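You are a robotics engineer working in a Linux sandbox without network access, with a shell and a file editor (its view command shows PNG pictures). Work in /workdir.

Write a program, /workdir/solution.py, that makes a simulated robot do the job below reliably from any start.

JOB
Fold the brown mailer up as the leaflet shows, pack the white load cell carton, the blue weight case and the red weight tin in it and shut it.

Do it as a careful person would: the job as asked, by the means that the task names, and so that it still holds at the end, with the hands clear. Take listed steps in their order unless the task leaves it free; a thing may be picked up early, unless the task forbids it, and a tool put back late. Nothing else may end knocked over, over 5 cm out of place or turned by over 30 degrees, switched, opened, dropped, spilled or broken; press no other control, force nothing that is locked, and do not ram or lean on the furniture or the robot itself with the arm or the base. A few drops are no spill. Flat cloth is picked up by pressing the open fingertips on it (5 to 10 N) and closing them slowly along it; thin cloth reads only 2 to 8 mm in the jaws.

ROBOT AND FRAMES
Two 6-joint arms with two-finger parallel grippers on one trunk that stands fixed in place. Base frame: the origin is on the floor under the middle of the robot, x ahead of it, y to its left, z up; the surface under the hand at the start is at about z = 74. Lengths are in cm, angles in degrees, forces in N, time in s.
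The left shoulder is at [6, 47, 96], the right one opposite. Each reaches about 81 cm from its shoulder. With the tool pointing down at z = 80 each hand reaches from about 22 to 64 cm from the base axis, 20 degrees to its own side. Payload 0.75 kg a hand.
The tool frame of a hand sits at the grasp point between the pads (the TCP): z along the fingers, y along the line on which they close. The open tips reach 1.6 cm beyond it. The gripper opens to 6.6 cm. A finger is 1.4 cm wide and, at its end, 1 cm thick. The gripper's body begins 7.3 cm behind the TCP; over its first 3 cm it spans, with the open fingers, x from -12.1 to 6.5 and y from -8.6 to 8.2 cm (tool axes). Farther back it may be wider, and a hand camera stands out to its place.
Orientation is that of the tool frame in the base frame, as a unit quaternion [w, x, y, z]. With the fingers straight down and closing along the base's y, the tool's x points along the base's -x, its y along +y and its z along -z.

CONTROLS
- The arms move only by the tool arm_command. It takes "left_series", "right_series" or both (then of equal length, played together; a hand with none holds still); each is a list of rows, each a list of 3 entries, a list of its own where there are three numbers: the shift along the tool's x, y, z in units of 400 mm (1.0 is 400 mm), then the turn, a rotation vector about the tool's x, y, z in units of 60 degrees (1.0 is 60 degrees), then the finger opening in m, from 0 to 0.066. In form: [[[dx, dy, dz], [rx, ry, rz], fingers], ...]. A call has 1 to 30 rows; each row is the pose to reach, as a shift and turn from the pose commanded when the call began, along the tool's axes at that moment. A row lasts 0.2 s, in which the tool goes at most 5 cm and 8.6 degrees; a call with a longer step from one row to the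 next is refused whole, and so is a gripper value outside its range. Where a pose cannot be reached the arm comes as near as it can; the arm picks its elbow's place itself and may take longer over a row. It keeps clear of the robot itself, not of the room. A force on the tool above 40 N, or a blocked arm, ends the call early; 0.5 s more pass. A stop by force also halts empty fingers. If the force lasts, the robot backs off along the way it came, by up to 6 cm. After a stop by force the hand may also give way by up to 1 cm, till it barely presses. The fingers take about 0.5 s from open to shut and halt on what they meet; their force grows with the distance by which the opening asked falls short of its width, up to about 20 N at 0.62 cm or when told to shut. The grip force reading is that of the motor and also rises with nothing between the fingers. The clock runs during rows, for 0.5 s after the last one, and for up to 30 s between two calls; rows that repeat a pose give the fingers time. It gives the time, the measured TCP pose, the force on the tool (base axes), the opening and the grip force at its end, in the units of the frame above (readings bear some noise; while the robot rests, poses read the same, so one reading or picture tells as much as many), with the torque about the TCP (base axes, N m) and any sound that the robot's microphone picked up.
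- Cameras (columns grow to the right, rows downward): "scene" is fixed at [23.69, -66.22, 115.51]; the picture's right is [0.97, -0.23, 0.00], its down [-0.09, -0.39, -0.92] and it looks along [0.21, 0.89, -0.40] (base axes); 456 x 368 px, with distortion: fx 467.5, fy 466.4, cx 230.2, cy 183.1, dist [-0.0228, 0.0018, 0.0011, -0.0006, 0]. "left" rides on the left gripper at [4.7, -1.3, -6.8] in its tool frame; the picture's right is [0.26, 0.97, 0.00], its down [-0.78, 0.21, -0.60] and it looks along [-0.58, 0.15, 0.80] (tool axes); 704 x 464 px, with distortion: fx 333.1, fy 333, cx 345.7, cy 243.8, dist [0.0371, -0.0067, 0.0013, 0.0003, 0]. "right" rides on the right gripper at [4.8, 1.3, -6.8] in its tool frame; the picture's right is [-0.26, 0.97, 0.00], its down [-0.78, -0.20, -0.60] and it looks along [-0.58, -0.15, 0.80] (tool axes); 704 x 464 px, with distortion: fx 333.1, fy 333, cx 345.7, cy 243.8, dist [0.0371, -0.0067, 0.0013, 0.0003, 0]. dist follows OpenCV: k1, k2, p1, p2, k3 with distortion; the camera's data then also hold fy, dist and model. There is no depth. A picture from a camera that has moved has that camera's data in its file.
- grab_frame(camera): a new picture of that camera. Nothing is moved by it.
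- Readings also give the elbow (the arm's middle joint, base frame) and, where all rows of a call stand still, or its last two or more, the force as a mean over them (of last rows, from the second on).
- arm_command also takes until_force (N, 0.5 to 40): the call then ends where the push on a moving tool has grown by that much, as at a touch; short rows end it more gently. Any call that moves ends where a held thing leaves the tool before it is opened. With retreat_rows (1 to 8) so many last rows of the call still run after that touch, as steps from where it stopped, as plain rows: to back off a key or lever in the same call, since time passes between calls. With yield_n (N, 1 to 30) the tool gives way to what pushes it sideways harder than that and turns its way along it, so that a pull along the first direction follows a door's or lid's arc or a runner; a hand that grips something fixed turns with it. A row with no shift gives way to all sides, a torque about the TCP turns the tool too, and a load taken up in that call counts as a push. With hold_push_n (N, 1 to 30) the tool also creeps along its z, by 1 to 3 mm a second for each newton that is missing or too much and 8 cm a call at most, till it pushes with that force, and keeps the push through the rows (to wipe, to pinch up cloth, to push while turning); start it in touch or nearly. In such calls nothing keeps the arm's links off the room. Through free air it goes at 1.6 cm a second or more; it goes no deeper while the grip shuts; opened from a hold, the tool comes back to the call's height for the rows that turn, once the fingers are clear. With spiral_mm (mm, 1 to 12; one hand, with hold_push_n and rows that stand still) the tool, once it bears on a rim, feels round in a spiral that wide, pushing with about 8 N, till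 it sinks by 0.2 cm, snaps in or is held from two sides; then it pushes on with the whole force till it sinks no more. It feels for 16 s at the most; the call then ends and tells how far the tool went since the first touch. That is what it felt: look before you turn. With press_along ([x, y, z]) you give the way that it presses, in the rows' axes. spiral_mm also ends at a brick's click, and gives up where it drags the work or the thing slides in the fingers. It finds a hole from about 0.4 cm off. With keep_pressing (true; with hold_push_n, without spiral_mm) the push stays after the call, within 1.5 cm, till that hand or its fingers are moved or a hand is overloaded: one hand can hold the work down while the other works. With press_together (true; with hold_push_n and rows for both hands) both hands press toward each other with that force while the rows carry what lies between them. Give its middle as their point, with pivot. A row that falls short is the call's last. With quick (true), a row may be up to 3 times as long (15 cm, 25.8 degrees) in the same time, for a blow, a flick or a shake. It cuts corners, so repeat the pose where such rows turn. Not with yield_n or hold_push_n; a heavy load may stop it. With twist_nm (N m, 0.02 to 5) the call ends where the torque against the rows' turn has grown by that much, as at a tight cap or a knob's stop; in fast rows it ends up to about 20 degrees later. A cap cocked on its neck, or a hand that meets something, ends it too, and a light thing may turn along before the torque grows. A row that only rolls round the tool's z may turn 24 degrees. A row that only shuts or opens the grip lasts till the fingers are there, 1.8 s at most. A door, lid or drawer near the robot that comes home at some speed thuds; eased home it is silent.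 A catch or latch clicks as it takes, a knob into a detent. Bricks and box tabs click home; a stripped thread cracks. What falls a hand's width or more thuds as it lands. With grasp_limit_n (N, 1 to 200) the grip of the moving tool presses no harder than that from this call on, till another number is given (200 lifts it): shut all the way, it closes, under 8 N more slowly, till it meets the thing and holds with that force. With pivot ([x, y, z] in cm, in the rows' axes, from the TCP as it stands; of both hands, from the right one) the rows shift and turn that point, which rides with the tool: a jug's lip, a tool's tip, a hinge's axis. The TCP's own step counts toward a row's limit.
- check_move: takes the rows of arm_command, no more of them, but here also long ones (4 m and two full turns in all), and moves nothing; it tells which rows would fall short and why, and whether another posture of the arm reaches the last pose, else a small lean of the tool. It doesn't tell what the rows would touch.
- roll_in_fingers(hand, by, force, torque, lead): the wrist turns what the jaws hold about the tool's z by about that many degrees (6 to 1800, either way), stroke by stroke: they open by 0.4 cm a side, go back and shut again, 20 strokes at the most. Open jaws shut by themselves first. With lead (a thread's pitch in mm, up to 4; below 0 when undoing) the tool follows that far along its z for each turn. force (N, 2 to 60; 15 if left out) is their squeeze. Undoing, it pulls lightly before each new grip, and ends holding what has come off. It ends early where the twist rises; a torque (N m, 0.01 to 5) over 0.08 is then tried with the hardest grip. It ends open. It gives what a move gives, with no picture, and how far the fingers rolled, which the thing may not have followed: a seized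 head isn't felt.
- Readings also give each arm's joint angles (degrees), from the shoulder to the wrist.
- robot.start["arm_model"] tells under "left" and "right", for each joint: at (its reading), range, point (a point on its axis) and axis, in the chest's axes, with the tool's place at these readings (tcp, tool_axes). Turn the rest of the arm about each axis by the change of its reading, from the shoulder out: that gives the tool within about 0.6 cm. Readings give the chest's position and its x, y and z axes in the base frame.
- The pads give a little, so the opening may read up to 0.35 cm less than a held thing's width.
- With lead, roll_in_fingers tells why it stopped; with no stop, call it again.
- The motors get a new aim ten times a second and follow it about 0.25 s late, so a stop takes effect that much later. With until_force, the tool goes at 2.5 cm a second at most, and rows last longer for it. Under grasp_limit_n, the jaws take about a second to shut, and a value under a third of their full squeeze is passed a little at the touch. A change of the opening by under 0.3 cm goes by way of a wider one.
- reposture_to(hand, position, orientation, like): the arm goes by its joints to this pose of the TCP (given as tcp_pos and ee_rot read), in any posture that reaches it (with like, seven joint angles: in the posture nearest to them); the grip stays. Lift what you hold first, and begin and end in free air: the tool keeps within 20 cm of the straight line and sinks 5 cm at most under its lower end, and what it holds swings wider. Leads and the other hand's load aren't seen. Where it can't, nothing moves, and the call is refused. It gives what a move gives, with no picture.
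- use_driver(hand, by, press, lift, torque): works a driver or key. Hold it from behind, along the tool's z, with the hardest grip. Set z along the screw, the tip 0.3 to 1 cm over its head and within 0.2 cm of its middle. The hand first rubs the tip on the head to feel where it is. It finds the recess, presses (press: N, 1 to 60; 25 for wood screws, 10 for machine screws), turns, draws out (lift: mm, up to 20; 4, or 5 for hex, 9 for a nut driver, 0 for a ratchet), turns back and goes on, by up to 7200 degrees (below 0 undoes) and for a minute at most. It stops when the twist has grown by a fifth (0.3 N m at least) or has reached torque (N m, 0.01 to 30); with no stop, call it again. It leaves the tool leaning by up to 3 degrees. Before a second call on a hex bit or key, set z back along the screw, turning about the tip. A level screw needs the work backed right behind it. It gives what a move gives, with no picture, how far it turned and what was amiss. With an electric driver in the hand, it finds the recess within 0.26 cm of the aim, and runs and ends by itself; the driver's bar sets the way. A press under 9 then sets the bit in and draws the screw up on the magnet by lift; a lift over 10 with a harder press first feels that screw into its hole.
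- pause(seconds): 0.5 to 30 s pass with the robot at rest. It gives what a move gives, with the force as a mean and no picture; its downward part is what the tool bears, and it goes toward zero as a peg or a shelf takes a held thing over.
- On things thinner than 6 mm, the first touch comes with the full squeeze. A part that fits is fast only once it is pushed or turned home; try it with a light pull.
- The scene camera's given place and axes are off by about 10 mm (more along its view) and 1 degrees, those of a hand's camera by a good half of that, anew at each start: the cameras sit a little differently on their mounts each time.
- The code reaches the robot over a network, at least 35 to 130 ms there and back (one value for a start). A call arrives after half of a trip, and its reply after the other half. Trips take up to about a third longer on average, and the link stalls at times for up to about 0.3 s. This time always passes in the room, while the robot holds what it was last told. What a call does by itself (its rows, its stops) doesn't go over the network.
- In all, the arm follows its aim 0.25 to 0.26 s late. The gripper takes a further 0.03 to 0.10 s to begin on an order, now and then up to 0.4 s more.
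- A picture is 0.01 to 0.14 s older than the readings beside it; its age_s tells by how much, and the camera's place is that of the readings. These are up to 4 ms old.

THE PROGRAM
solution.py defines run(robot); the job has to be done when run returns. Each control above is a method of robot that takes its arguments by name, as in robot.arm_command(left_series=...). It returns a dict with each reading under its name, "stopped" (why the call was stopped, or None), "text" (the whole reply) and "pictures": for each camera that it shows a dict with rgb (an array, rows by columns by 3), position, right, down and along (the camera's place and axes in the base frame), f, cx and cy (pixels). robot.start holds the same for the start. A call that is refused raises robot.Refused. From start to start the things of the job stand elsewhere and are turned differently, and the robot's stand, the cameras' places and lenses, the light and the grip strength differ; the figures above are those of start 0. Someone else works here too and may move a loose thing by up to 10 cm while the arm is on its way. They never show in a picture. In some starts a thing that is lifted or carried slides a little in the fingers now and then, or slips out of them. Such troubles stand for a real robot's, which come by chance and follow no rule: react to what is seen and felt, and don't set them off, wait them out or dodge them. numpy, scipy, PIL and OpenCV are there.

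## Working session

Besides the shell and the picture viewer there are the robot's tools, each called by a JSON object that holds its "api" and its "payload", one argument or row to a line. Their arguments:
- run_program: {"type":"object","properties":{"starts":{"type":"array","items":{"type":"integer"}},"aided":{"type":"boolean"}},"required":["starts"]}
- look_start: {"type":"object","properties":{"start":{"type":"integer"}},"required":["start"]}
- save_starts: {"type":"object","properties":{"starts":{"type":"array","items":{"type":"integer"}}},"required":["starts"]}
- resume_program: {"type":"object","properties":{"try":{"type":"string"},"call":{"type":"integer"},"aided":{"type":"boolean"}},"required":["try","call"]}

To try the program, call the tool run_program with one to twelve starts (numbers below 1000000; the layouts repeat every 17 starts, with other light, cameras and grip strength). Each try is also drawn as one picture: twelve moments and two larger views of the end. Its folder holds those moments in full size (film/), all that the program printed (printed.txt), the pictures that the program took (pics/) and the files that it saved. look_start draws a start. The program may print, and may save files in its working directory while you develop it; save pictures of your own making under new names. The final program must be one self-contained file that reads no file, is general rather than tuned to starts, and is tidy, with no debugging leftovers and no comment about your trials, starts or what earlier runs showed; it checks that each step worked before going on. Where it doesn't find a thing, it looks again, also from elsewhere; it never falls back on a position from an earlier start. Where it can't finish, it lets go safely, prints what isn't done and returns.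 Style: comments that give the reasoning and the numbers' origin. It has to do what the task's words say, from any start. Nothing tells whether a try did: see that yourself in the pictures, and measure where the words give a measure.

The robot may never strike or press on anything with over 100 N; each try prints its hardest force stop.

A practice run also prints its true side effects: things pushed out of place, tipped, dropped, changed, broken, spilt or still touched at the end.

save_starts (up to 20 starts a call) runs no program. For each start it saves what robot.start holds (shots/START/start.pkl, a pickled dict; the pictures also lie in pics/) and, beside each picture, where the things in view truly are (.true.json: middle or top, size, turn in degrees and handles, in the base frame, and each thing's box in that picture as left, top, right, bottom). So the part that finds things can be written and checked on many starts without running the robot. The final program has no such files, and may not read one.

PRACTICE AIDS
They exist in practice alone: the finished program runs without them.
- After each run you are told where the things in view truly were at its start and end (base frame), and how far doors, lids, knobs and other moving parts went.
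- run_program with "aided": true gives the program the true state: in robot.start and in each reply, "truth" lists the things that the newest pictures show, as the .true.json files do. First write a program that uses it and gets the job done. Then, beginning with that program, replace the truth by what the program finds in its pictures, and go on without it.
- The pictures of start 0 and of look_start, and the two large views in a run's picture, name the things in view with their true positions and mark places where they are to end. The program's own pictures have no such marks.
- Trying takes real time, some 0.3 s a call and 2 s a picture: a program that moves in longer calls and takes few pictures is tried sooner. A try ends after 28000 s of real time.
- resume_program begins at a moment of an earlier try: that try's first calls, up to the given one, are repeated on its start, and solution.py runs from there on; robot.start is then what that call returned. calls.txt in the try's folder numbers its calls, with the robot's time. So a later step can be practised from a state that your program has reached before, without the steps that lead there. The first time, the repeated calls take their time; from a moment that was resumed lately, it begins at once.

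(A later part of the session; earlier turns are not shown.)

```bash
cd /workdir; cat src/80_fold.py
```

```text
# ---------------------------------------------------------------------------------------------- folding the box

# Creased card springs back to two thirds of (peak angle - 10.5) if the peak is held for 20 s. So walls and ears
# are bent to 150 or 160 degrees to stand at 85. Each push needs the other hand to hold the card, in line with it.
DWELL = 20
WING_GRIP = pose((18, 9.6, CARD / 2), turn(EZ * -10) @ tool(0, 90, 90))
# For each push: the holding hand, its spot on the card, its orientation (out of the other's way) and force.
HOLDS = {'left wing': ('right', (13.2, -5.5), tool(50, 35, -130), 12),
         'back': ('right', (-3.5, -5), tool(90, 25, -165), 15),
         'front': ('right', (2, -10), tool(68, 33, -78), 15),
         'left': ('right', (-0.8, -4.5), tool(170, 18, -95), 15),
         'right': ('left', (0, 4), tool(90, 22, 92), 13)}
# The hand's turn as it begins and ends to push an ear: a back ear lies under the lid's wing, so it comes in flat.
EAR_PUSHES = {'left back ear': ((140, 50, 90), (190, 38, 115)), 'left front ear': ((162, 30, 90), (162, 30, 90)),
              'right back ear': ((104, 49, -104), (140, 33, -115)), 'right front ear': ((156, 30, -90), (164, 30, -90))}


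def sideways(hand, angle):
    """The direction that leads out to the hand's side of the mailer and rises by the angle."""
    return vec(0, SIDE[hand] * cos_sin(angle)[0], cos_sin(angle)[1])


def side_root(hand):
    return PANELS[f'{hand} outer'].hinge


def straddle(hand, height, lean, grip, push, wall=90):
    """A row with the outer fingertip that high on the side wall, which stands at the given angle; the hand
    leans outward and bears down with push. The finished wall is 0.95 thick."""
    corner = side_root(hand) + sideways(hand, wall) * (height - CARD / 2) + sideways(hand, wall - 90) * CARD / 2
    return Row(pose(corner - sideways(hand, -lean) * max(grip, 0.95) / 2, tool(0, lean, 90 * SIDE[hand])), grip, -push * EZ)


class Folder(Carrier):
    """Slides the blank into place and folds its walls. Poses and loads here are in the mailer's frame."""

    def work(self, hand, rows):
        """Play rows while the holding hand bears the reaction; where that hand gives way, the mailer has too."""
        M = self.mailer.pose
        loads = [np.zeros(6) if row.load is None else np.resize(np.r_[row.load, 0, 0, 0], 6) for row in rows]
        loads = [(load.reshape(2, 3) @ M[:3, :3].T).ravel() for load in loads]
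        series = {hand: [Row(M @ row.pose, row.grip, load) for row, load in zip(rows, loads)]}
        held = self.held
        if held:
            series[held.hand] = [Row(held.pose, 0, -held.force * EZ - load[:3] * vec(1, 1, 0)) for load in loads]
        finished = self.play(series)
        if held:
            self.held = held._replace(tip=self.tip(held.hand)[:3, 3])
            self.mailer.place = self.mailer.place + (self.held.tip - held.tip) * vec(1, 1, 0)
        return finished

    def tow(self, place):
        """One stroke of sliding the blank under pressed fingertips: one hand shifts it, two also turn it.

        The card creeps under the fingers and follows some 88 % of their way.
        """
        centre, goal = (apply(flat_pose(*p), BLANK_CENTRE) for p in (self.mailer.place, place))
        swing = np.clip(wrap(place[2] - self.mailer.place[2]) / 0.88, -45, 45)
        way = (goal + TURNING_ROOM * (abs(swing) > 10) - centre) / 0.88
        if np.linalg.norm(way) > 4 or abs(swing) < 2.5:
            swing, spots = 0, {'left' if centre[1] > 0 else 'right': centre}
        else:
            spots = {hand: min(self.inner_points(), key=lambda p: np.linalg.norm(
                p - centre - turn(EZ * -swing / 2) @ vec(0, 11.5 * SIDE[hand], 0))) for hand in HANDS}
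        self.stand_by(*(set(HANDS) - set(spots)))
        landed = {}
        for hand, spot in spots.items():
            R = tool(0, 10 if len(spots) == 2 else 0, 130 * SIDE[hand])
            T = pose((*spot[:2], TABLE + CARD + support(R, EZ)), R)
            self.fly(hand, shift(0, 0, 4) @ T, 0)
            landed[hand] = self.touch(hand, T, 7)
        series, count = {}, math.ceil((np.linalg.norm(way) + abs(swing) / 5) / 0.6)
        for hand, T in landed.items():
            path = [centre + way * s + turn(EZ * swing * s) @ (T[:3, 3] - centre) for s in steps(0, 1, count)]
            drags = unit(np.diff([T[:3, 3], *path], axis=0)) * 2.5  # the table's friction
            series[hand] = [Row(pose(p, T[:3, :3]), 0, drag - 7 * EZ) for p, drag in zip(path, drags)]
            series[hand] += [series[hand][-1]._replace(load=-7 * EZ)] * 2
        self.play(series)
        self.play({hand: self.line(hand, [shift(0, 0, 1) @ self.aim(hand)], pace=0.3)
                   + [Row(shift(0, 0, 4) @ self.aim(hand), 0)] for hand in landed})
        heading = self.mailer.place[2] + swing * 0.88
        self.mailer.place = np.r_[(centre + way * 0.88 - turn(EZ * heading) @ BLANK_CENTRE)[:2], heading]

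    def inner_points(self):
        """Points of the blank that have card all round them for 2 cm."""
        card = self.mailer.points()
        ring = np.c_[BEARINGS[::3] * 2.6, np.zeros(12)]
        return card[cKDTree(card).query(card[:, None] + ring)[0].max(1) < 0.65]

    def catch_edge(self, hand, T, outward):
        """Slide a fingertip along the table up to the card's edge, and press it there so that friction can lift it."""
        def at(out, up=0.0):
            return self.mailer.pose @ shift(*(outward * out + EZ * up)) @ T

        self.fly(hand, at(0.7, 4), 0)
        level = self.touch(hand, at(0.7), 2)[2, 3] - at(0.7)[2, 3]
        n, depth = self.mailer.pose[:3, :3] @ outward, -0.7
        for force in (3, 3, 4.5, 6, 7.5):  # the table's friction may stop the finger short; long steps would wedge it
            self.move(hand, at(max(-0.1, -depth - 0.45), level), pace=0.4, rest=2, load=-force * n - 2 * EZ)
            before, depth = depth, (at(0)[:3, 3] - self.tip(hand)[:3, 3]) @ n
            if depth > 0.1 or (depth > -0.3 and depth - before < 0.08):
                break
            level += 0.06 * (depth - before < 0.15 and depth < -0.3)
        self.play({hand: [Row(at(-0.1, level + 0.12 * s), 0, -(force + (3 - force) * s) * n - 2 * (1 - s) * EZ)
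                          for s in np.linspace(0, 1, 10)]})

    def swing(self, hand, stance, hinge, axis, angles, width):
        """Bend a crease through the angles. stance(angle) gives the hand's pose, the point pushed and a preload.

        The arms are soft, so the crease's resistance (0.025 N cm a degree and cm, less than half of that once
        it yields at 10.5 degrees) is allowed for, and more is added while the finger lags.
        """
        def row(angle):
            T, point, preload = stance(angle)
            tangent = np.cross(axis, point - hinge)
            moment = 0.025 * width * max(0, min(angle, 10.5 + 0.445 * (angle - 10.5)))
            force = unit(tangent) * np.clip(moment / np.linalg.norm(tangent) + extra, -2, 14) + preload
            return Row(T, 0, np.r_[force, np.cross(point - T[:3, 3], force)])

        extra = 0
        for start, end in zip(angles, angles[1:]):
            count = math.ceil(max(2, abs(end - start) / 4, gap(stance(start)[0], stance(end)[0])[0] / 0.8))
            self.work(hand, [row(angle) for angle in steps(start, end, count)])
            T, point, _ = stance(end)
            reached = apply(inv(self.mailer.pose) @ self.tip(hand) @ inv(T), point)
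            extra += 1.5 * (point - reached) @ unit(np.cross(axis, point - hinge))

    def lift_flap(self, hand, name, spot, bearing, length, width, yaw, peak):
        """Raise a flat flap by friction on its edge, slip the finger under it, and bend it over to the peak angle."""
        outward, hinge = vec(*cos_sin(bearing), 0), vec(*spot, CARD / 2)

        def way(angle):
            return outward * cos_sin(angle)[0] + EZ * cos_sin(angle)[1]

        def stance(angle):
            lean = np.interp(angle, (15, 60, 150), (0, 25, 35))
            depth = np.interp(angle, (0, 30, 45, 65, 85), (0, 0.1, 0.3, 0.9, 1.3))
            on_edge = angle + lean < 90  # first the finger's side meets the edge, then its end meets the flap's face
            point = hinge + way(angle - 90) * CARD / 2 + way(angle) * (length - depth * (not on_edge))
            corner = point - way(90 - lean) * depth * on_edge
            return (pose(corner + way(-lean) * 0.9, tool(yaw, lean, bearing)), point,
                    -way(angle) * np.interp(angle, (45, 70), (3, 0)))

        start = self.mailer.angles[name] - 12
        if start < 15:
            start = 1.5
            self.catch_edge(hand, stance(0)[0], outward)
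        else:
            self.fly(hand, self.mailer.pose @ shift(*(outward * 2.5 + EZ)) @ stance(start)[0], 0)
            self.move(hand, self.mailer.pose @ stance(start)[0], pace=0.8)
        self.swing(hand, stance, hinge, np.cross(outward, EZ), [*np.arange(start, peak - 4, 10), peak, peak], width)
        if peak > 100:
            self.wait(DWELL)
        self.work(hand, [Row(stance(angle)[0], 0) for angle in np.arange(peak - 5, 0.55 * peak - 12, -5)])
        self.move(hand, shift(*(self.mailer.pose[:3, :3] @ outward * 2 + 6 * EZ)) @ self.aim(hand))

    def lift_wing(self):
        """The lid's left wing is raised first, as a handle: the back wall has no free edge of its own."""
        self.hold(*HOLDS['left wing'])
        self.outcomes = [{'left wing': 45}, {'left wing': 5}]
        self.lift_flap('left', 'left wing', (18.1, 7.7), 90, 4.85, 10, 0, 98)

    def raise_back(self):
        """Pinch the wing and carry it so that the back wall bends over while the lid folds away behind it."""
        wing = self.mailer.angles['left wing']
        # The angles of the back wall, the lid and the wing, chosen so that the hand stays above the walls.
        course = np.array([(0, 0, max(wing, 48)), (20, 0, 35), (40, 0, 20), (60, 0, 10), (100, -5, 0), (115, -17, 0),
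                           (130, -40, 0), (155, -85, 0), (163, -92, 0)])

        def grip_at(back, lid, wing):
            return frames({'back': back, 'lid': lid, 'left wing': wing})['left wing'] @ WING_GRIP

        def stance(back):
            lid, wing = (np.interp(back, course[:, 0], column) for column in course.T[1:])
            return grip_at(back, lid, wing), apply(frames({'back': back})['back'], (11.42, 5, CARD / 2)), np.zeros(3)

        self.hold(*HOLDS['back'], 'left wing')
        start, wing = max(0, self.mailer.angles['back']), self.mailer.angles['left wing']
        # Over the table the hand cannot lie flatter than a wing at 48 degrees; it is lowered to meet a flatter one.
        steep = max(wing, 48 - start)
        T = self.mailer.pose @ grip_at(start, self.mailer.angles['lid'], steep)
        face = self.mailer.frames({'left wing': steep})['left wing'][:3, 2]
        under = shift(*face * math.radians(wing - steep) * 4.8) @ T
        self.fly('left', under @ shift(0, 0, -5), 2.4)
        self.move('left', under @ shift(0, 0, -3.5), rest=1, free=True)
        self.move('left', under @ shift(0, 0, -2), T, pace=0.7, rest=1)
        self.jaws('left', 0)
        if self.width('left') < 0.08:
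            raise Snag('the fingers missed the wing')
        self.outcomes = [{'back': 84, 'lid': -48, 'left wing': 8, 'left back ear': -38, 'right back ear': -38},
                         {'back': 20, 'lid': 0, 'left wing': 30}]
        angles = [*np.arange(start, 156, 10), 157, 163, 163]
        self.swing('left', stance, PANELS['back'].hinge, PANELS['back'].axis, angles, 17)
        self.wait(DWELL)
        self.move('left', *[self.mailer.pose @ grip_at(*angles) for angles in steps(course[-1], (92, -48, 8), 4)], pace=0.7)
        self.release('right')
        self.move('left', flat_pose(*FOLD + (0.3, 0, 0)) @ grip_at(92, -48, 8), pace=0.7, rest=1)
        self.mailer.place = FOLD.copy()
        self.jaws('left', 3)
        self.move('left', self.aim('left') @ shift(0, 0, -6), pace=1)

    def raise_front(self):
        self.hold(*HOLDS['front'])
        self.outcomes = [{'front': 85, 'left front ear': 0, 'right front ear': 0}, {'front': 5}]
        self.lift_flap('left', 'front', (-5.65, -6), 180, 5.7, 17, -90, 152)

    def fold_ear(self, name):
        """Push the ear round with a fingertip, low down so that its wall is not bent along."""
        hand, wall, _ = name.split()
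        self.hold(*HOLDS[hand], name)
        F = frames(self.mailer.angles)[wall]
        hinge = apply(F, PANELS[name].hinge + EX * (5.65 + 1.6) * (1 if wall == 'back' else -1))
        axis = F[:3, :3] @ PANELS[name].axis

        def stance(angle, out=0):
            R = tool(*(np.interp(angle, (-40, 25), pair) for pair in zip(*EAR_PUSHES[name])))
            spoke = turn(axis * angle) @ EY * SIDE[hand]
            face = np.cross(spoke, axis)
            point = hinge + (np.interp(angle, (-30, 10), (4.3, 3.7)) + out) * spoke
            return pose(point + face * (support(R, face) + CARD / 2), R), point, np.zeros(3)

        angle = self.mailer.angles[name]
        start = angle - 13
        T = self.mailer.pose @ stance(start)[0]
        self.fly(hand, shift(0, 0, 1.5) @ self.mailer.pose @ stance(start, 3)[0] if start < 15 else shift(0, 0, 6) @ T, 0)
        self.move(hand, T, pace=1.5, free=True)
        self.outcomes = [{name: 87}, {name: angle}, {name: 35}]
        self.swing(hand, stance, hinge, axis, [start, *np.arange(start + 30, 140, 20), 148, 148], 5.3)
        self.wait(DWELL)
        self.work(hand, [Row(stance(angle)[0], 0) for angle in range(142, 75, -6)])
        self.move(hand, shift(0, 2 * SIDE[hand], 8) @ self.aim(hand), pace=1.5)

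    def pinch_wall(self, hand, grip):
        """Grip a finished double wall."""
        T = self.mailer.pose @ grip
        self.fly(hand, shift(0, 0, 6) @ T, 3)
        self.move(hand, T, pace=1.2, rest=1)
        self.jaws(hand, 0)
        if not 0.5 < self.width(hand) < 1.6:  # two layers and their gap measure 0.95
            raise Snag('the fingers missed the wall')
        return T

    def hold_for_side(self, hand):
        if hand == 'right':
            self.hold(*HOLDS['right'])
        elif not (self.held and self.width(self.held.hand) > 0.5):
            self.release(*HANDS)
            self.stand_by('left')
            self.held = Hold('right', self.pinch_wall('right', pose((0, -8.5, 2.5), tool())), 8, self.tip('right')[:3, 3])
            self.confirm()

    def make_way(self, hand):
        """Slide the mailer with the holding hand if the fingers that lift the side flap would land near something.

        Each cm nearer to the robot lets the right hand reach 0.6 farther to the left.
        """
        things = [self.table.points()] + [item.points() for item in self.items if item.place is not None]
        ways = np.array([np.zeros(3)] + [FOLD + (-nearer, 0.6 * nearer - right, 0) - self.mailer.place
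                                         for nearer in np.arange(0, 3.1, 0.5) for right in (0, 1, 2)]) * (1, 1, 0)
        landings = apply(self.mailer.pose, (0, 22.4 * SIDE[hand], 0)) + ways
        room = cKDTree(np.vstack(things)[:, :2]).query(landings[:, :2])[0]
        way = ways[(np.minimum(room, 3.2) - 0.15 * np.linalg.norm(ways, axis=1) - 0.2 * ways.any(1)).argmax()]
        if way.any():
            held = self.held
            self.move(held.hand, shift(*way) @ held.pose, pace=0.5, rest=1, load=unit(way) * 4 - held.force * EZ)
            self.held = held._replace(pose=shift(*way) @ held.pose, tip=self.tip(held.hand)[:3, 3])
            self.mailer.place = self.mailer.place + way
            self.look()

    def square_walls(self):
        """End walls that lean outward hold their ears too high for the side wall to roll over them. Pressing on
        an ear stands its wall up, and the crease's friction keeps it some degrees steeper than it was."""
        R = self.mailer.pose[:3, :3] @ tool(170, 10, -95)
        for wall, x in (('back', 11.03), ('front', -11.03)):
            ears = [self.mailer.frames({wall: angle})[f'right {wall} ear'] for angle in (81, 91)]
            leaning, upright = (pose(apply(F, (x, -10.5, CARD / 2)) + EZ * support(R, EZ), R) for F in ears)
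            self.fly('right', shift(0, 0, 3.5) @ leaning, 0)
            self.move('right', shift(0, 0, 0.8) @ leaning, rest=1, free=True)
            self.move('right', leaning, upright, pace=0.25, rest=3, load=-5 * EZ)
            self.rise('right', 3, 0.5)

    def raise_side(self, hand, start):
        """Lift the side flap by its edge, raise the outer wall, and push the inner wall over it till it lies level.

        The course is counted by the inner wall's total turn: flat at 0, upright at 90, level over the floor at 180.
        """
        s = SIDE[hand]

        def resistance(angle):
            return 7.5 * min(1, angle / 12) * (1 + angle / 300)  # N cm for these 11 cm creases

        def stance(total):
            raised = np.interp(total, (50, 141), (0, 91))  # the outer wall; the two creases above it share the rest
            rolled = (total - raised) * 0.53
            hinge = side_root(hand) + 5.83 * sideways(hand, raised) + 0.65 * sideways(hand, raised + rolled)
            along, face = sideways(hand, total), sideways(hand, total - 90)
            lean = max(np.interp(total, (8, 35, 70, 120, 170), (0, 40, 40, 20, 15)), 0.7 * (91 - raised) * (total > 120))
            depth, on_edge = np.interp(total, (0, 20, 30, 50), (0, 0.1, 0.3, 2.8)), total + lean < 90
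            point = hinge + face * CARD / 2 + along * (5.48 - depth * (not on_edge))
            # The touch passes from the inner finger's back over its 0.9 cm wide end to the edge of its pad.
            across = sideways(hand, -lean)
            corner = point - sideways(hand, 90 - lean) * depth * on_edge
            corner += across * np.interp(total + lean, (160, 200), (0.9, 0))
            grip = np.interp(total, (105, 165), (0, 4.6))
            push = resistance(total - raised - rolled) / ((point - hinge) @ along)
            levers = s * np.cross(point - side_root(hand), [-face, along])[:, 0]
            rub = np.clip((1.2 * resistance(raised) - push * levers[0]) / max(levers[1], 1), 0, push) * (total > 60)
            force = along * (rub - np.interp(total, (35, 55), (3, 0))) - face * push
            return pose(corner + across * grip / 2, tool(0, lean, 90 * s)), grip, force, point

        def row(total):
            T, grip, force, point = stance(total)
            return Row(T, grip, np.r_[force + extra, np.cross(point - T[:3, 3], force + extra)])

        if start > 30:  # its edge is already off the table
            start = 50
            self.fly(hand, self.mailer.pose @ shift(0, 5 * s, 1) @ stance(50)[0], 0)
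            self.move(hand, self.mailer.pose @ stance(50)[0], pace=0.8)
        else:
            start = 1.5
            self.catch_edge(hand, stance(0)[0], sideways(hand, 0))
        self.expect_side(hand)
        extra = np.zeros(3)
        for end in range(int(start) // 10 * 10 + 10, 191, 10):
            self.work(hand, [row(total) for total in steps(start, end, 5 if end < 55 else 3)])
            lag = stance(end)[0][:3, 3] - (inv(self.mailer.pose) @ self.tip(hand))[:3, 3]
            start, extra = end, np.clip(extra + lag * vec(1, end > 55, 0), -3, 3)
        view = self.picture(hand)  # the mat has to show where the flap lay, or the next stroke would land on the ears
        uv = view.project(apply(self.mailer.pose, PANEL_POINTS[f'{hand} inner']))
        if sample(view.card - view.mat, uv).mean() > 0.1:
            raise Snag(f'the {hand} flap has slipped off the finger')

    def stroke(self, hand, *stations):
        """Go with the jaws astride a side wall through stations as straddle() takes them."""
        for station in stations:
            goal = straddle(hand, *station)
            for _ in range(3):  # the robot ends a call when card slips between the pads, as it is meant to here
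                A, grip = inv(self.mailer.pose) @ self.aim(hand), self.arm[hand].grip
                if self.work(hand, [Row(blend(A, goal.pose, s), grip + (goal.grip - grip) * s, goal.load)
                                    for s in steps(0, 1, 4)]):
                    break
            if self.tip(hand)[2, 3] - self.aim(hand)[2, 3] > 1.5:
                raise Snag(f'the {hand} wall does not roll in')

    def expect_side(self, hand):
        """A side wall ends locked, sprung back after a roll, or still flat."""
        names = [f'{hand} {part}' for part in ('outer', 'top', 'inner')]
        self.outcomes = [dict(zip(names, angles)) for angles in ((90, 83, 97), (52, 52, 55), (5, 5, 5))]

    def roll_side(self, hand):
        """Raise a side wall, roll its inner half down between the jaws, and lock the tabs in the floor."""
        self.hold_for_side(hand)
        if self.mailer.angles[f'{hand} outer'] > 20:
            self.look(f'{hand} outer')
        outer, top, inner = (self.mailer.angles[f'{hand} {part}'] for part in ('outer', 'top', 'inner'))
        self.heard = ''
        if outer < 30:
            self.make_way(hand)
        if hand == 'right' and outer < 30:  # the first side wall, once locked, keeps the end walls upright
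            self.square_walls()
        if outer + top + inner < 125:
            self.raise_side(hand, outer + top + inner)
        else:  # it has sprung back: the outer finger alone stands it up, or the inner wall would catch the ears
            T = self.mailer.pose @ straddle(hand, 4.7, 45, 6.4, 0, outer - 12).pose
            self.fly(hand, T @ shift(0, 0, -5), 6.4)
            self.move(hand, T, pace=1, free=True)
            self.expect_side(hand)
            self.stroke(hand, *[(4.7, 45, 6, 0, wall) for wall in steps(outer - 12, 68, 2)], (4.8, 38, 5, 0, 80),
                        (4.9, 30, 4, 0, 90))
        self.latch(hand)

    def latch(self, hand):
        """Push the inner wall down and shut the jaws low on the two walls, which scrapes the tabs over the floor to
        their slots; bearing down any earlier would jam them. Then bear down, and ease the grip so that the pads
        slide and drag the tabs in."""
        self.stroke(hand, (4.3, 15, 3.7, 4, 88))
        self.stand_by(OTHER[hand])  # the jaws guide the box now, and lower down the two hands' rails would meet
        self.stroke(hand, (3.6, 12, 3.6, 4, 90), (2.5, 6, 3.5, 3, 91), (1.5, 0, 3.2, 1), (1.4, 0, 2.3, 0),
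                    (1.6, 0, 1.3, 0), (1.6, 0, 0.3, 0))
        for station in ((1.6, 0, 0.3, 10), (1.6, 0, 0.3, 16), (1.4, 0, 0.8, 20)):
            if self.heard.count('click') < 2 and self.width(hand) < 1.4:
                self.stroke(hand, station)
        self.stroke(hand, (1.4, 0, 1.3, 2))
        self.jaws(hand, 6.6)  # wide, or a wall that springs back would lift the box with the hand
        self.move(hand, shift(0, SIDE[hand], 8) @ self.aim(hand), pace=1.2)

    def press_ridge(self, hand):
        """Tabs that only stand over their slots go home when the wall's top is pressed."""
        def at(height):
            return self.mailer.at((0, 8.4 * SIDE[hand], height), tool(0, 8, 90 * SIDE[hand]))

        self.fly(hand, at(9), 0)
        self.move(hand, at(6.6), pace=0.5)
        for force in (10, 16):
            self.move(hand, at(6.1), load=-force * EZ, rest=3)
        self.rise(hand, 4)

    def drag(self, place):
        """Move the box by one of its finished walls, with a pinch that keeps the hand clear of the lid."""
        hand = 'right' if self.mailer.place[1] < 10 else 'left'
        self.release(*HANDS)
        self.stand_by(OTHER[hand])
        grips = [pose((x, 8.5 * SIDE[hand], 2.5), tool(yaw, lean, 180))
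                 for x, lean in ((-1, 10), (-1.5, 18), (-2, 26)) for yaw in (0, 180)]
        grip = self.roomiest(hand, grips, [(lambda grip: self.mailer.pose @ shift(0, 0, 6) @ grip, 3, None),
                                           (lambda grip: self.mailer.pose @ shift(0, 0, 3) @ grip, 3, None)])
        self.pinch_wall(hand, grip)
        self.move(hand, flat_pose(*place) @ grip, pace=0.8, rest=1)
        self.mailer.place = place.copy()
        self.jaws(hand, 2.5)
        self.rise(hand, 7)
```

```bash
cd /workdir; cat src/60_worker.py src/90_job.py
```

```text
# ---------------------------------------------------------------------------------------------- moving and looking

STAND_BY = {hand: pose((33, 45 * SIDE[hand], 102), tool(-15 * SIDE[hand])) for hand in HANDS}
Hold = namedtuple('Hold', 'hand pose force tip')


class Worker(Hands):
    """Moves the hands about the table, and keeps track of what lies on it."""

    def __init__(self, robot):
        super().__init__(robot)
        self.rng = np.random.default_rng(0)
        self.table, self.mailer = Table(), None
        # Sizes as measured in pictures; the slots in the box leave room for the fingers and the lid's flaps.
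        self.items = [Item('white load cell carton', 'white', 8.8, 3.4, 0.05, (0.4, 3.55, 0)),
                      Item('blue weight case', 'blue', 5.6, 4.4, 0.5, (2.6, -2.5, 90)),
                      Item('red weight tin', 'red', 4.4, 4.4, 2.2, (-2.3, -2.7, 0))]
        self.outcomes = [{}]  # what may have become of the creases since the last look, the likeliest first
        self.slack = dict.fromkeys(CREASES, 0.01)  # how far each crease may move while others are worked
        self.mounts, self.sightings, self.rests = {}, [], []
        self.relayed = []  # items that have been handed from one side of the table to the other
        self.held = None  # the hand that keeps the mailer from sliding

    def space(self, hand, grip=None, changes=None, cargo=(), without=()):
        points = [self.table.points()]
        points += [item.points() for item in self.items if item.place is not None and item not in without]
        if self.mailer:
            points += [self.mailer.points(outcome) for outcome in ([changes] if changes else self.outcomes)]
        arm = self.arm[hand]
        return Space(arm, self.arm[OTHER[hand]], np.vstack(points), arm.grip if grip is None else grip, cargo)

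    def fly(self, hand, T, grip=None, cargo=(), pace=3.5):
        """Go to T through free air; the jaws take their new opening on the way."""
        self.release(hand)
        if hand in self.unsure:
            self.anchor(hand)
        arm = self.arm[hand]
        grip = arm.grip if grip is None else grip
        space = self.space(hand, max(grip, arm.grip, self.width(hand)), cargo=cargo)
        corners = space.route(arm.joints(T), self.rng, 2.0) or space.route(arm.joints(T), self.rng, 1.0)
        if corners is None:
            raise Snag(f'the {hand} hand has no clear way')
        path = np.vstack([space.stride(a, b, pace) for a, b in zip(corners, corners[1:])])
        arm.bias *= 0.5
        return self.play({hand: [Row(P, grip) for P in arm.place(path)] + [Row(T, grip)]}, free=True)

    def stand_by(self, *hands):
        for hand in hands:
            if gap(self.aim(hand), STAND_BY[hand])[0] > 1:
                self.fly(hand, STAND_BY[hand])

    def rise(self, hand, height, pace=1.5):
        return self.move(hand, shift(0, 0, height) @ self.aim(hand), pace=pace)

    def roomiest(self, hand, options, stages):
        """The option that leaves the hand's body most room; a stage is (an option's pose, grip, changed creases).

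        A joint that leaps from one stage to the next shows that the wrist comes straight in between.
        """
        q = np.array([self.arm[hand].joints(np.array([pose_of(option) for option in options])) for pose_of, *_ in stages])
        rooms = [self.space(hand, grip, changes).clearance(postures, ('table', 'things'))
                 for postures, (_, grip, changes) in zip(q, stages)]
        return options[np.minimum(np.min([*rooms, 4 - abs(np.diff(q, axis=0)).max((0, 2)) / 20], 0), 2.5).argmax()]

    def touch(self, hand, T, force):
        """Lower the fingertips on a level surface expected at T and press. Returns the pose at which they rest."""
        self.move(hand, shift(0, 0, 0.7) @ T, rest=1, free=True)
        for _ in range(3):
            # 3 N sink a free hand by a third of a cm or so; one that stays higher has met the surface.
            self.move(hand, T, pace=0.3, rest=1, load=-3 * EZ)
            above = self.tip(hand)[2, 3] - T[2, 3]
            T = shift(0, 0, above) @ T
            if above > 0.6:
                raise Snag(f'something lies under the {hand} hand')
            if above > -0.12:
                break
        # The last bit of the way has to lead down, or the joints' friction would be allowed for the wrong way.
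        self.arm[hand].q = self.arm[hand].joints(shift(0, 0, 0.2) @ T)
        self.move(hand, T, pace=0.1, rest=2, load=-force * EZ)
        return T

    def hold(self, hand, spot, R, force, *names):
        """Press the mailer on the table at that spot, and see how it lies now."""
        T = self.mailer.at((*spot, CARD + support(R, EZ)), R)
        if not (self.held and self.held.hand == hand and gap(self.held.pose, T)[0] < 2 > gap(self.held.pose, T)[1] / 5):
            self.release(*HANDS)
            if self.space(hand, 0).clearance(self.arm[hand].joints(shift(0, 0, 5) @ T))[0] < 2:
                self.stand_by(OTHER[hand])
            self.fly(hand, shift(0, 0, 5) @ T, 0)
            self.held = Hold(hand, self.touch(hand, T, force), force, self.tip(hand)[:3, 3])
            self.confirm(*names)
        self.held = self.held._replace(force=force)

    def release(self, *hands):
        if self.held and self.held.hand in hands:
            hand, self.held = self.held.hand, None
            if self.width(hand) > 0.5:
                self.jaws(hand, 2.5)
            self.move(hand, self.aim(hand) @ shift(0, 0, -1.5), self.aim(hand) @ shift(0, 0, -7), pace=1.5)

    def picture(self, hand):
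        view = View(self.robot.grab_frame(camera=hand)['pictures'][hand], self.arm[hand])
        view.grip = self.width(hand)
        return view

    def viewpoints(self, hand, target, distances, tilt, count=600):
        """Postures with room round them from which the camera sees the target just above the fingertips."""
        arm = self.arm[hand]
        sight = unit(arm.mount[:3, :3] @ vec(0, -0.3, 1))
        aiming = turn(unit(np.cross(sight, EZ)) * math.degrees(math.acos(sight[2])))
        poses = []
        for yaw, lean, towards, distance in self.rng.uniform((-180, 0, -180, distances[0]),
                                                             (180, 1, 180, distances[1]), (count, 4)):
            R = tool(yaw, tilt * math.sqrt(lean), towards)
            poses.append(pose(target - distance * R[:, 2], R @ aiming) @ shift(*-arm.mount[:3, 3]))
        q = arm.joints(np.array(poses))
        q = q[self.space(hand, 6.6).clearance(q) > 2.5]
        return q[np.argsort(abs(q - arm.q).max(1))]

    def view_from(self, hand, q):
        self.fly(hand, self.arm[hand].place(q), 6.6)
        return self.picture(hand)

    def glance(self, spot, hands=HANDS, distances=(34, 42), tilt=25):
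        """A view of that spot on the table, steeply from above if an arm can get there."""
        for steepness in (tilt, tilt + 15, tilt + 30):
            for hand in sorted(hands, key=lambda hand: -SIDE[hand] * spot[1]):
                postures = self.viewpoints(hand, vec(*spot[:2], TABLE), distances, steepness)
                if len(postures):
                    return self.view_from(hand, postures[0])
        raise Snag('no camera gets a view of that spot')

    def best_view(self, hands, doubt, wanted):
        """The view that promises to tell the outcomes apart and to bring the doubts closest to what is wanted."""
        guess, choices = Mailer(self.mailer.place), []
        states = [self.mailer.guess(self.outcomes[0]) - doubt * k * (np.arange(len(doubt)) > 2) for k in (0, 1)]
        shapes = [face_corners(self.mailer.frames(outcome)) for outcome in self.outcomes]
        guess.state = states[0]
        centre = (guess.points().min(0) + guess.points().max(0)) / 2
        for hand in hands:
            arm, other = self.arm[hand], self.arm[OTHER[hand]]
            # A lid that is nearly shut sticks out of the box's outline only when seen from low down.
            postures = self.viewpoints(hand, centre, (26, 38), 75 if guess.angles['lid'] > 80 else 50)
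            for q in postures[:90:3]:
                def showing(uv):
                    behind = eye.ground(uv)[:, 0]  # the card shows against the mat only
                    return (sample(hidden, uv) == 0) & (behind > self.table.edge) & (behind < FAR_LIMIT)

                eye = Eye(self.lens, self.size, arm.place(q) @ arm.mount)
                hidden = sum(eye.shadow(centres[0], radii) for centres, radii in
                             (arm_balls(arm, q, 6.6), arm_balls(other, other.q, other.grip)))
                cost = abs(q - arm.q).max() / 150
                for guess.state in states:
                    uv, _, by_state, by_camera = silhouette(eye, guess)
                    rows = np.c_[by_state, by_camera][showing(uv)]
                    cost += np.log1p((doubts(rows.T @ rows / 3 ** 2, doubt) / wanted) ** 2).sum() / 2
                likeliest, *others = (eye.paint(shape, FACE_SPLITS, 4) for shape in shapes)
                for mask in others:  # 40 of these pixels make some 5 square cm, which is enough to tell
                    cost += 2.5 * math.exp(-showing(np.argwhere(mask != likeliest)[:, ::-1] * 4.0).sum() / 40)
                choices.append((cost, hand, q))
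        if not choices:
            raise Snag('no camera gets a view of the mailer')
        return self.view_from(*min(choices, key=lambda choice: choice[0])[1:])

    def look(self, *names):
        """Find where the mailer lies and which outcome came about; the named creases are wanted to 4 degrees."""
        mailer, views = self.mailer, []
        hands = [OTHER[self.held.hand]] if self.held else HANDS
        moved = {name for outcome in self.outcomes for name in outcome}
        self.slack.update(dict.fromkeys(moved, 4.0))
        spread = np.r_[1.0, 1.0, 3.0, [12.0 if name in moved else self.slack[name] for name in CREASES]]
        wanted = np.r_[0.2, 0.2, 0.8, [5.0 if name in names else 14.0 for name in CREASES]]
        guesses, doubt = [mailer.guess(outcome) for outcome in self.outcomes], spread
        for _ in range(4):
            views.append(self.best_view(hands, doubt, wanted))
            doubt, share = recognise(mailer, views, guesses, spread)
            if share < 0.66:  # someone has moved it, or a flap is not where it was
                mailer.state = guesses[0]
                regain(mailer, views)
                spread = np.r_[1.5, 1.5, 5.0, np.maximum(spread[3:], np.where(spread[3:] > 1, 12, 2))]
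                doubt, share = recognise(mailer, views, [np.r_[mailer.place, g[3:]] for g in guesses], spread)
            if share < 0.66:
                doubt = spread
            elif (doubt <= wanted).all():
                break
        if share < 0.5:
            mailer.state = guesses[0]
            raise Snag('the mailer cannot be made out')
        self.outcomes = [{}]
        return views

    def confirm(self, *names):
        """Look once more just before acting: someone may have moved the mailer while the arms were on their way."""
        before = self.mailer.pose
        self.look(*names)
        distance, angle = gap(before, self.mailer.pose)
        if distance > 1.5 or angle > 6:
            raise Snag('the mailer has moved')

    def sight(self, view):
        """Note where the camera stood relative to the flat blank, whose outline serves as a calibration target."""
        camera, blank = self.arm[view.hand].place(view.q) @ self.arm[view.hand].mount, Mailer(self.mailer.place)
        for searched in (False, True):
            view.camera = camera
            if searched:
                blank.place = vec(*find_blank(view)[0])
            information, share = fit_outline(blank, [view], blank.state, np.full(len(blank.state), 1e-3),
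                                             vec(4, 4, 4, 2, 2, 2), (30, 20, 12, 8, 5, 3, 3))
            if share > 0.6:
                # Once an arm is roughly calibrated, a blank that shows far from its place has been moved.
                seen = camera @ inv(view.camera) @ blank.pose
                if gap(seen, self.mailer.pose)[0] > 2 and sum(s.hand == view.hand for s in self.sightings) > 2:
                    self.rests.append(vec(*seen[:2, 3], heading_of(seen)))
                floor = np.diag(vec(0.1, 0.1, 0.1, 0.05, 0.05, 0.05) ** 2)
                root = np.linalg.cholesky(np.linalg.inv(np.linalg.inv(information[-6:, -6:] + 0.05 * np.eye(6)) + floor)).T
                self.sightings.append(Sighting(view.hand, view.q, inv(blank.pose) @ view.camera, root, len(self.rests) - 1))
                return

    def gauge(self, count):
        """Calibrate both arms from count views each of the flat blank, from postures as unlike as may be."""
        self.rests.append(self.mailer.place)
        views = []
        for hand in HANDS:
            self.stand_by(OTHER[hand])
            wanted = len(self.sightings) + count
            for _ in range(2 * count):
                postures = self.viewpoints(hand, apply(self.mailer.pose, BLANK_CENTRE), (27, 38), 50)
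                if len(self.sightings) == wanted or not len(postures):
                    break
                earlier = [seen.q for seen in self.sightings + views if seen.hand == hand] or [self.arm[hand].q]
                novelty = cdist(postures, earlier, 'seuclidean', V=vec(1, 1, 1, 4, 2, 12)).min(1)
                travel = abs(postures - self.arm[hand].q).max(1)
                views.append(self.view_from(hand, postures[(novelty - travel / 4).argmax()]))
                self.sight(views[-1])
                self.recalibrate()
        return views

    def recalibrate(self):
        while self.sightings:
            misfits, rests = calibrate(self.arm, self.mounts, self.sightings, self.rests)
            if misfits.max() < 7:  # true sightings miss by 1 to 3 standard deviations
                self.rests, self.mailer.place = rests, rests[-1]
                return
            del self.sightings[misfits.argmax()]

    def survey(self):
        """Find the blank, calibrate the arms on it, and map the table."""
        spots = {'left': [(42, 22), (46, 45)], 'right': [(45, -12), (31, -10), (32, -30), (44, -38), (54, -28)]}
        views = []
        for hand in HANDS:
            self.stand_by(OTHER[hand])
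            views += [self.glance(spot, [hand]) for spot in spots[hand]]
        self.lens, self.size = views[0].lens, views[0].size
        for hand in HANDS:
            self.mounts[hand] = fit_mount([view for view in views if view.hand == hand])
            self.arm[hand].mount = MOUNT[hand] @ twist(self.mounts[hand][0])
        for view in views:
            place, score = find_blank(view)
            if score > 0.3:
                break
        else:
            raise Snag('no flat blank in sight')
        self.mailer = Mailer(place)
        views += self.gauge(6)
        for view in views:
            view.camera = self.arm[view.hand].place(view.q) @ self.arm[view.hand].mount
            self.table.carve(view)
        for thing in [item for item in self.items if item.locate(views)] + [self.mailer]:
            self.table.vacate(thing.points())


# ---------------------------------------------------------------------------------------------- the job

class Job(Closer):
    """The steps in the leaflet's order, each tried until the pictures show that it worked."""

    @property
    def seen(self):
        """Whether the mailer has been looked at since it was last worked on."""
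        return self.outcomes == [{}]

    def pursue(self, aim, done, action, check, tries=4):
        """Act and check until done() holds; after a snag the hands draw back first."""
        for _ in range(tries):
            if done():
                return
            for part in (action, check):
                try:
                    part()
                except Snag as snag:
                    print(f'While trying to {aim}: {snag}.')
                    self.draw_back()
        if not done():
            raise GiveUp(f'could not {aim}')

    def fold(self, aim, limits, action, *also):
        """Pursue a step that is done when the creases have been seen at these angles at least."""
        self.pursue(aim, lambda: self.seen and all(self.mailer.angles[name] >= least for name, least in limits.items()),
                    lambda: self.seen and action(), lambda: self.look(*also))

    def draw_back(self):
        """Let go of the card and leave it the way the fingers point, which is the way they came."""
        for hand in sorted(HANDS, key=lambda hand: bool(self.held) and self.held.hand == hand):
            for _ in range(3):
                try:
                    if self.space(hand).clearance(self.arm[hand].q)[0] < 2:
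                        self.jaws(hand, self.width(hand) + 1.2 * (self.width(hand) > 0.08))
                        self.move(hand, shift(0, 0, 3) @ self.aim(hand) @ shift(0, 0, -4), pace=1)
                except Snag:
                    self.arm[hand].bias *= 0
        self.held = None

    def give_up(self):
        self.draw_back()
        for hand in HANDS:
            try:
                self.stand_by(hand)
            except Snag:
                self.draw_back()

    def lies_at(self, place, distance, angle):
        return np.less(gap(self.mailer.pose, flat_pose(*place)), (distance, angle)).all()

    def swept(self):
        """Points of the table that the blank and the fingers will pass over."""
        now, swing = self.mailer.place, wrap(-self.mailer.place[2])
        pivot = apply(flat_pose(*WORK), BLANK_CENTRE) + TURNING_ROOM
        turning = [np.r_[(pivot - turn(EZ * heading) @ BLANK_CENTRE)[:2], heading]
                   for heading in now[2] + np.linspace(0, swing, 14)]
        rim = np.vstack([PANEL_POINTS[name] for name in PANELS])[::3]
        standing = rim[rim[:, 0] < 11.5]  # the lid is in the air by the time the blank is at FOLD
        fingers = cover(np.array([(-2.5, -23), (2.5, -23), (2.5, 23), (-2.5, 23)]), [0])
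        return np.vstack([apply(flat_pose(*place), rim) for place in [now, *steps(now, turning[0], 12), *turning, WORK]]
                         + [apply(flat_pose(*place), standing) for place in steps(WORK, FOLD, 3)]
                         + [apply(flat_pose(*FOLD), fingers), apply(flat_pose(*PACK), rim[abs(rim).max(1) < 12])])

    def make_room(self):
        """Move the items that are in the blank's way, or will be out of reach once the lid stands in the air."""
        def aside(item):
            return (item.place is not None and barred.query(item.points()[:, :2])[0].min() > 1
                    and (item in moved or self.packing_room(item, item.pose()[None])[0] > 0.3))

        def park(item):
            self.park(item, swept)
            moved.append(item)

        swept, moved = self.swept(), []
        barred = cKDTree(swept[:, :2])
        for item in self.items:
            self.pursue(f'find the {item.name}', lambda: item.place is not None, lambda: None, lambda: self.find(item), 2)
        self.stand_by(*HANDS)
        for item in self.items:
            self.pursue(f'move the {item.name} aside', lambda: aside(item),
                        lambda: item.place is not None and park(item), lambda: self.find(item), 5)

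    def place_blank(self):
        self.pursue('slide the blank into place', lambda: self.lies_at(WORK, 1, 3.5), lambda: self.tow(WORK), self.look, 12)

    def back_wall(self):
        def action():
            if self.mailer.angles['back'] < 25:
                self.place_blank()
                self.fold('lift the wing', {'left wing': 28}, self.lift_wing, 'left wing')
            self.raise_back()
        self.fold('raise the back wall', {'back': 72}, action, 'back', 'lid')

    def front_wall(self):
        self.fold('raise the front wall', {'front': 72}, self.raise_front, 'front')

    def ears(self):
        for name in EAR_PUSHES:
            self.fold(f'fold in the {name}', {name: 65}, lambda: self.fold_ear(name))

    def sides(self):
        for hand in ('right', 'left'):
            self.fold(f'lock the {hand} wall', {f'{hand} outer': 75, f'{hand} inner': 70}, lambda: self.roll_side(hand))
            self.mailer.angles.update(LOCKED_WALL[hand])
            if self.heard.count('click') < 2:
                self.press_ridge(hand)
            self.slack.update(dict.fromkeys(LOCKED_WALL[hand], 0.5))

    def place_box(self, place=PACK):
        self.pursue('move the box', lambda: self.lies_at(place, 1.4, 5), lambda: self.drag(place), lambda: self.look('lid'))

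    def pack_all(self):
        """An item that will not be set right is left close to a wall in the end: the flap can nudge it aside."""
        for item in self.items:
            def check():
                self.find(item)
                self.look()
            slacks = iter((0, 0, 0, 0.2, 0.4, 0.6, 0.6, 0.6))
            self.pursue(f'pack the {item.name}', lambda: self.packed(item, next(slacks)),
                        lambda: item.place is not None and self.pack(item), check, 7)

    def lid_flaps(self):
        self.place_box()
        self.look('lid', 'tuck')
        self.fold('crease the tuck flap', {'tuck': 60}, self.crease_tuck, 'tuck', 'lid', 'right wing')
        self.fold('crease the right wing', {'right wing': 60}, lambda: self.crease_wing('right'), 'lid', *WINGS)
        self.fold('crease the left wing', {'left wing': 60}, lambda: self.crease_wing('left'), 'lid', 'left wing')

    def wings(self):
        self.fold('stand the lid up', {'lid': -12}, self.raise_lid, 'lid', *WINGS)
        self.place_box(SHUT)
        self.fold('get the wings into the box', {'lid': 36}, self.lower_wings, 'lid', 'tuck')

    def close(self):
        """The last degrees of the lid hide between the walls, so they are felt; that it stays down is seen."""
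        def action():
            felt[:] = [self.press_lid() if self.mailer.angles['lid'] > 74 else self.shut()]

        felt = [False]
        self.pursue('shut the lid', lambda: felt[0] and self.seen and self.mailer.angles['lid'] > 79,
                    lambda: self.seen and action(), lambda: self.look('lid'), 7)
        self.stand_by(*HANDS)

    def begin(self):
        self.pursue('find the flat blank', lambda: len(self.sightings) > 7, self.survey, lambda: None, 3)

    def regauge(self):
        """Calibrate again on the blank where it now lies, since that is where the fine work is done."""
        before = len(self.sightings)
        self.pursue('calibrate the arms', lambda: len(self.sightings) > before + 3, lambda: self.gauge(4), lambda: None, 3)


def run(robot):
    job = Job(robot)
    stages = [('find the blank', job.begin), ('clear the table', job.make_room), ('place the blank', job.place_blank),
              ('calibrate', job.regauge), ('raise the back wall', job.back_wall), ('raise the front wall', job.front_wall),
              ('fold the ears in', job.ears), ('lock the side walls', job.sides), ('move the box', job.place_box),
              ('pack the three things', job.pack_all), ("crease the lid's flaps", job.lid_flaps),
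              ('get the wings in', job.wings), ('shut the lid', job.close)]
    for k, (_, stage) in enumerate(stages):
        try:
            stage()
        except (GiveUp, Snag) as reason:
            job.give_up()
            print(f'Stopped: {reason}. Not done: {", ".join(name for name, _ in stages[k:])}.')
            return
    print('The mailer is folded, packed and shut.')
```

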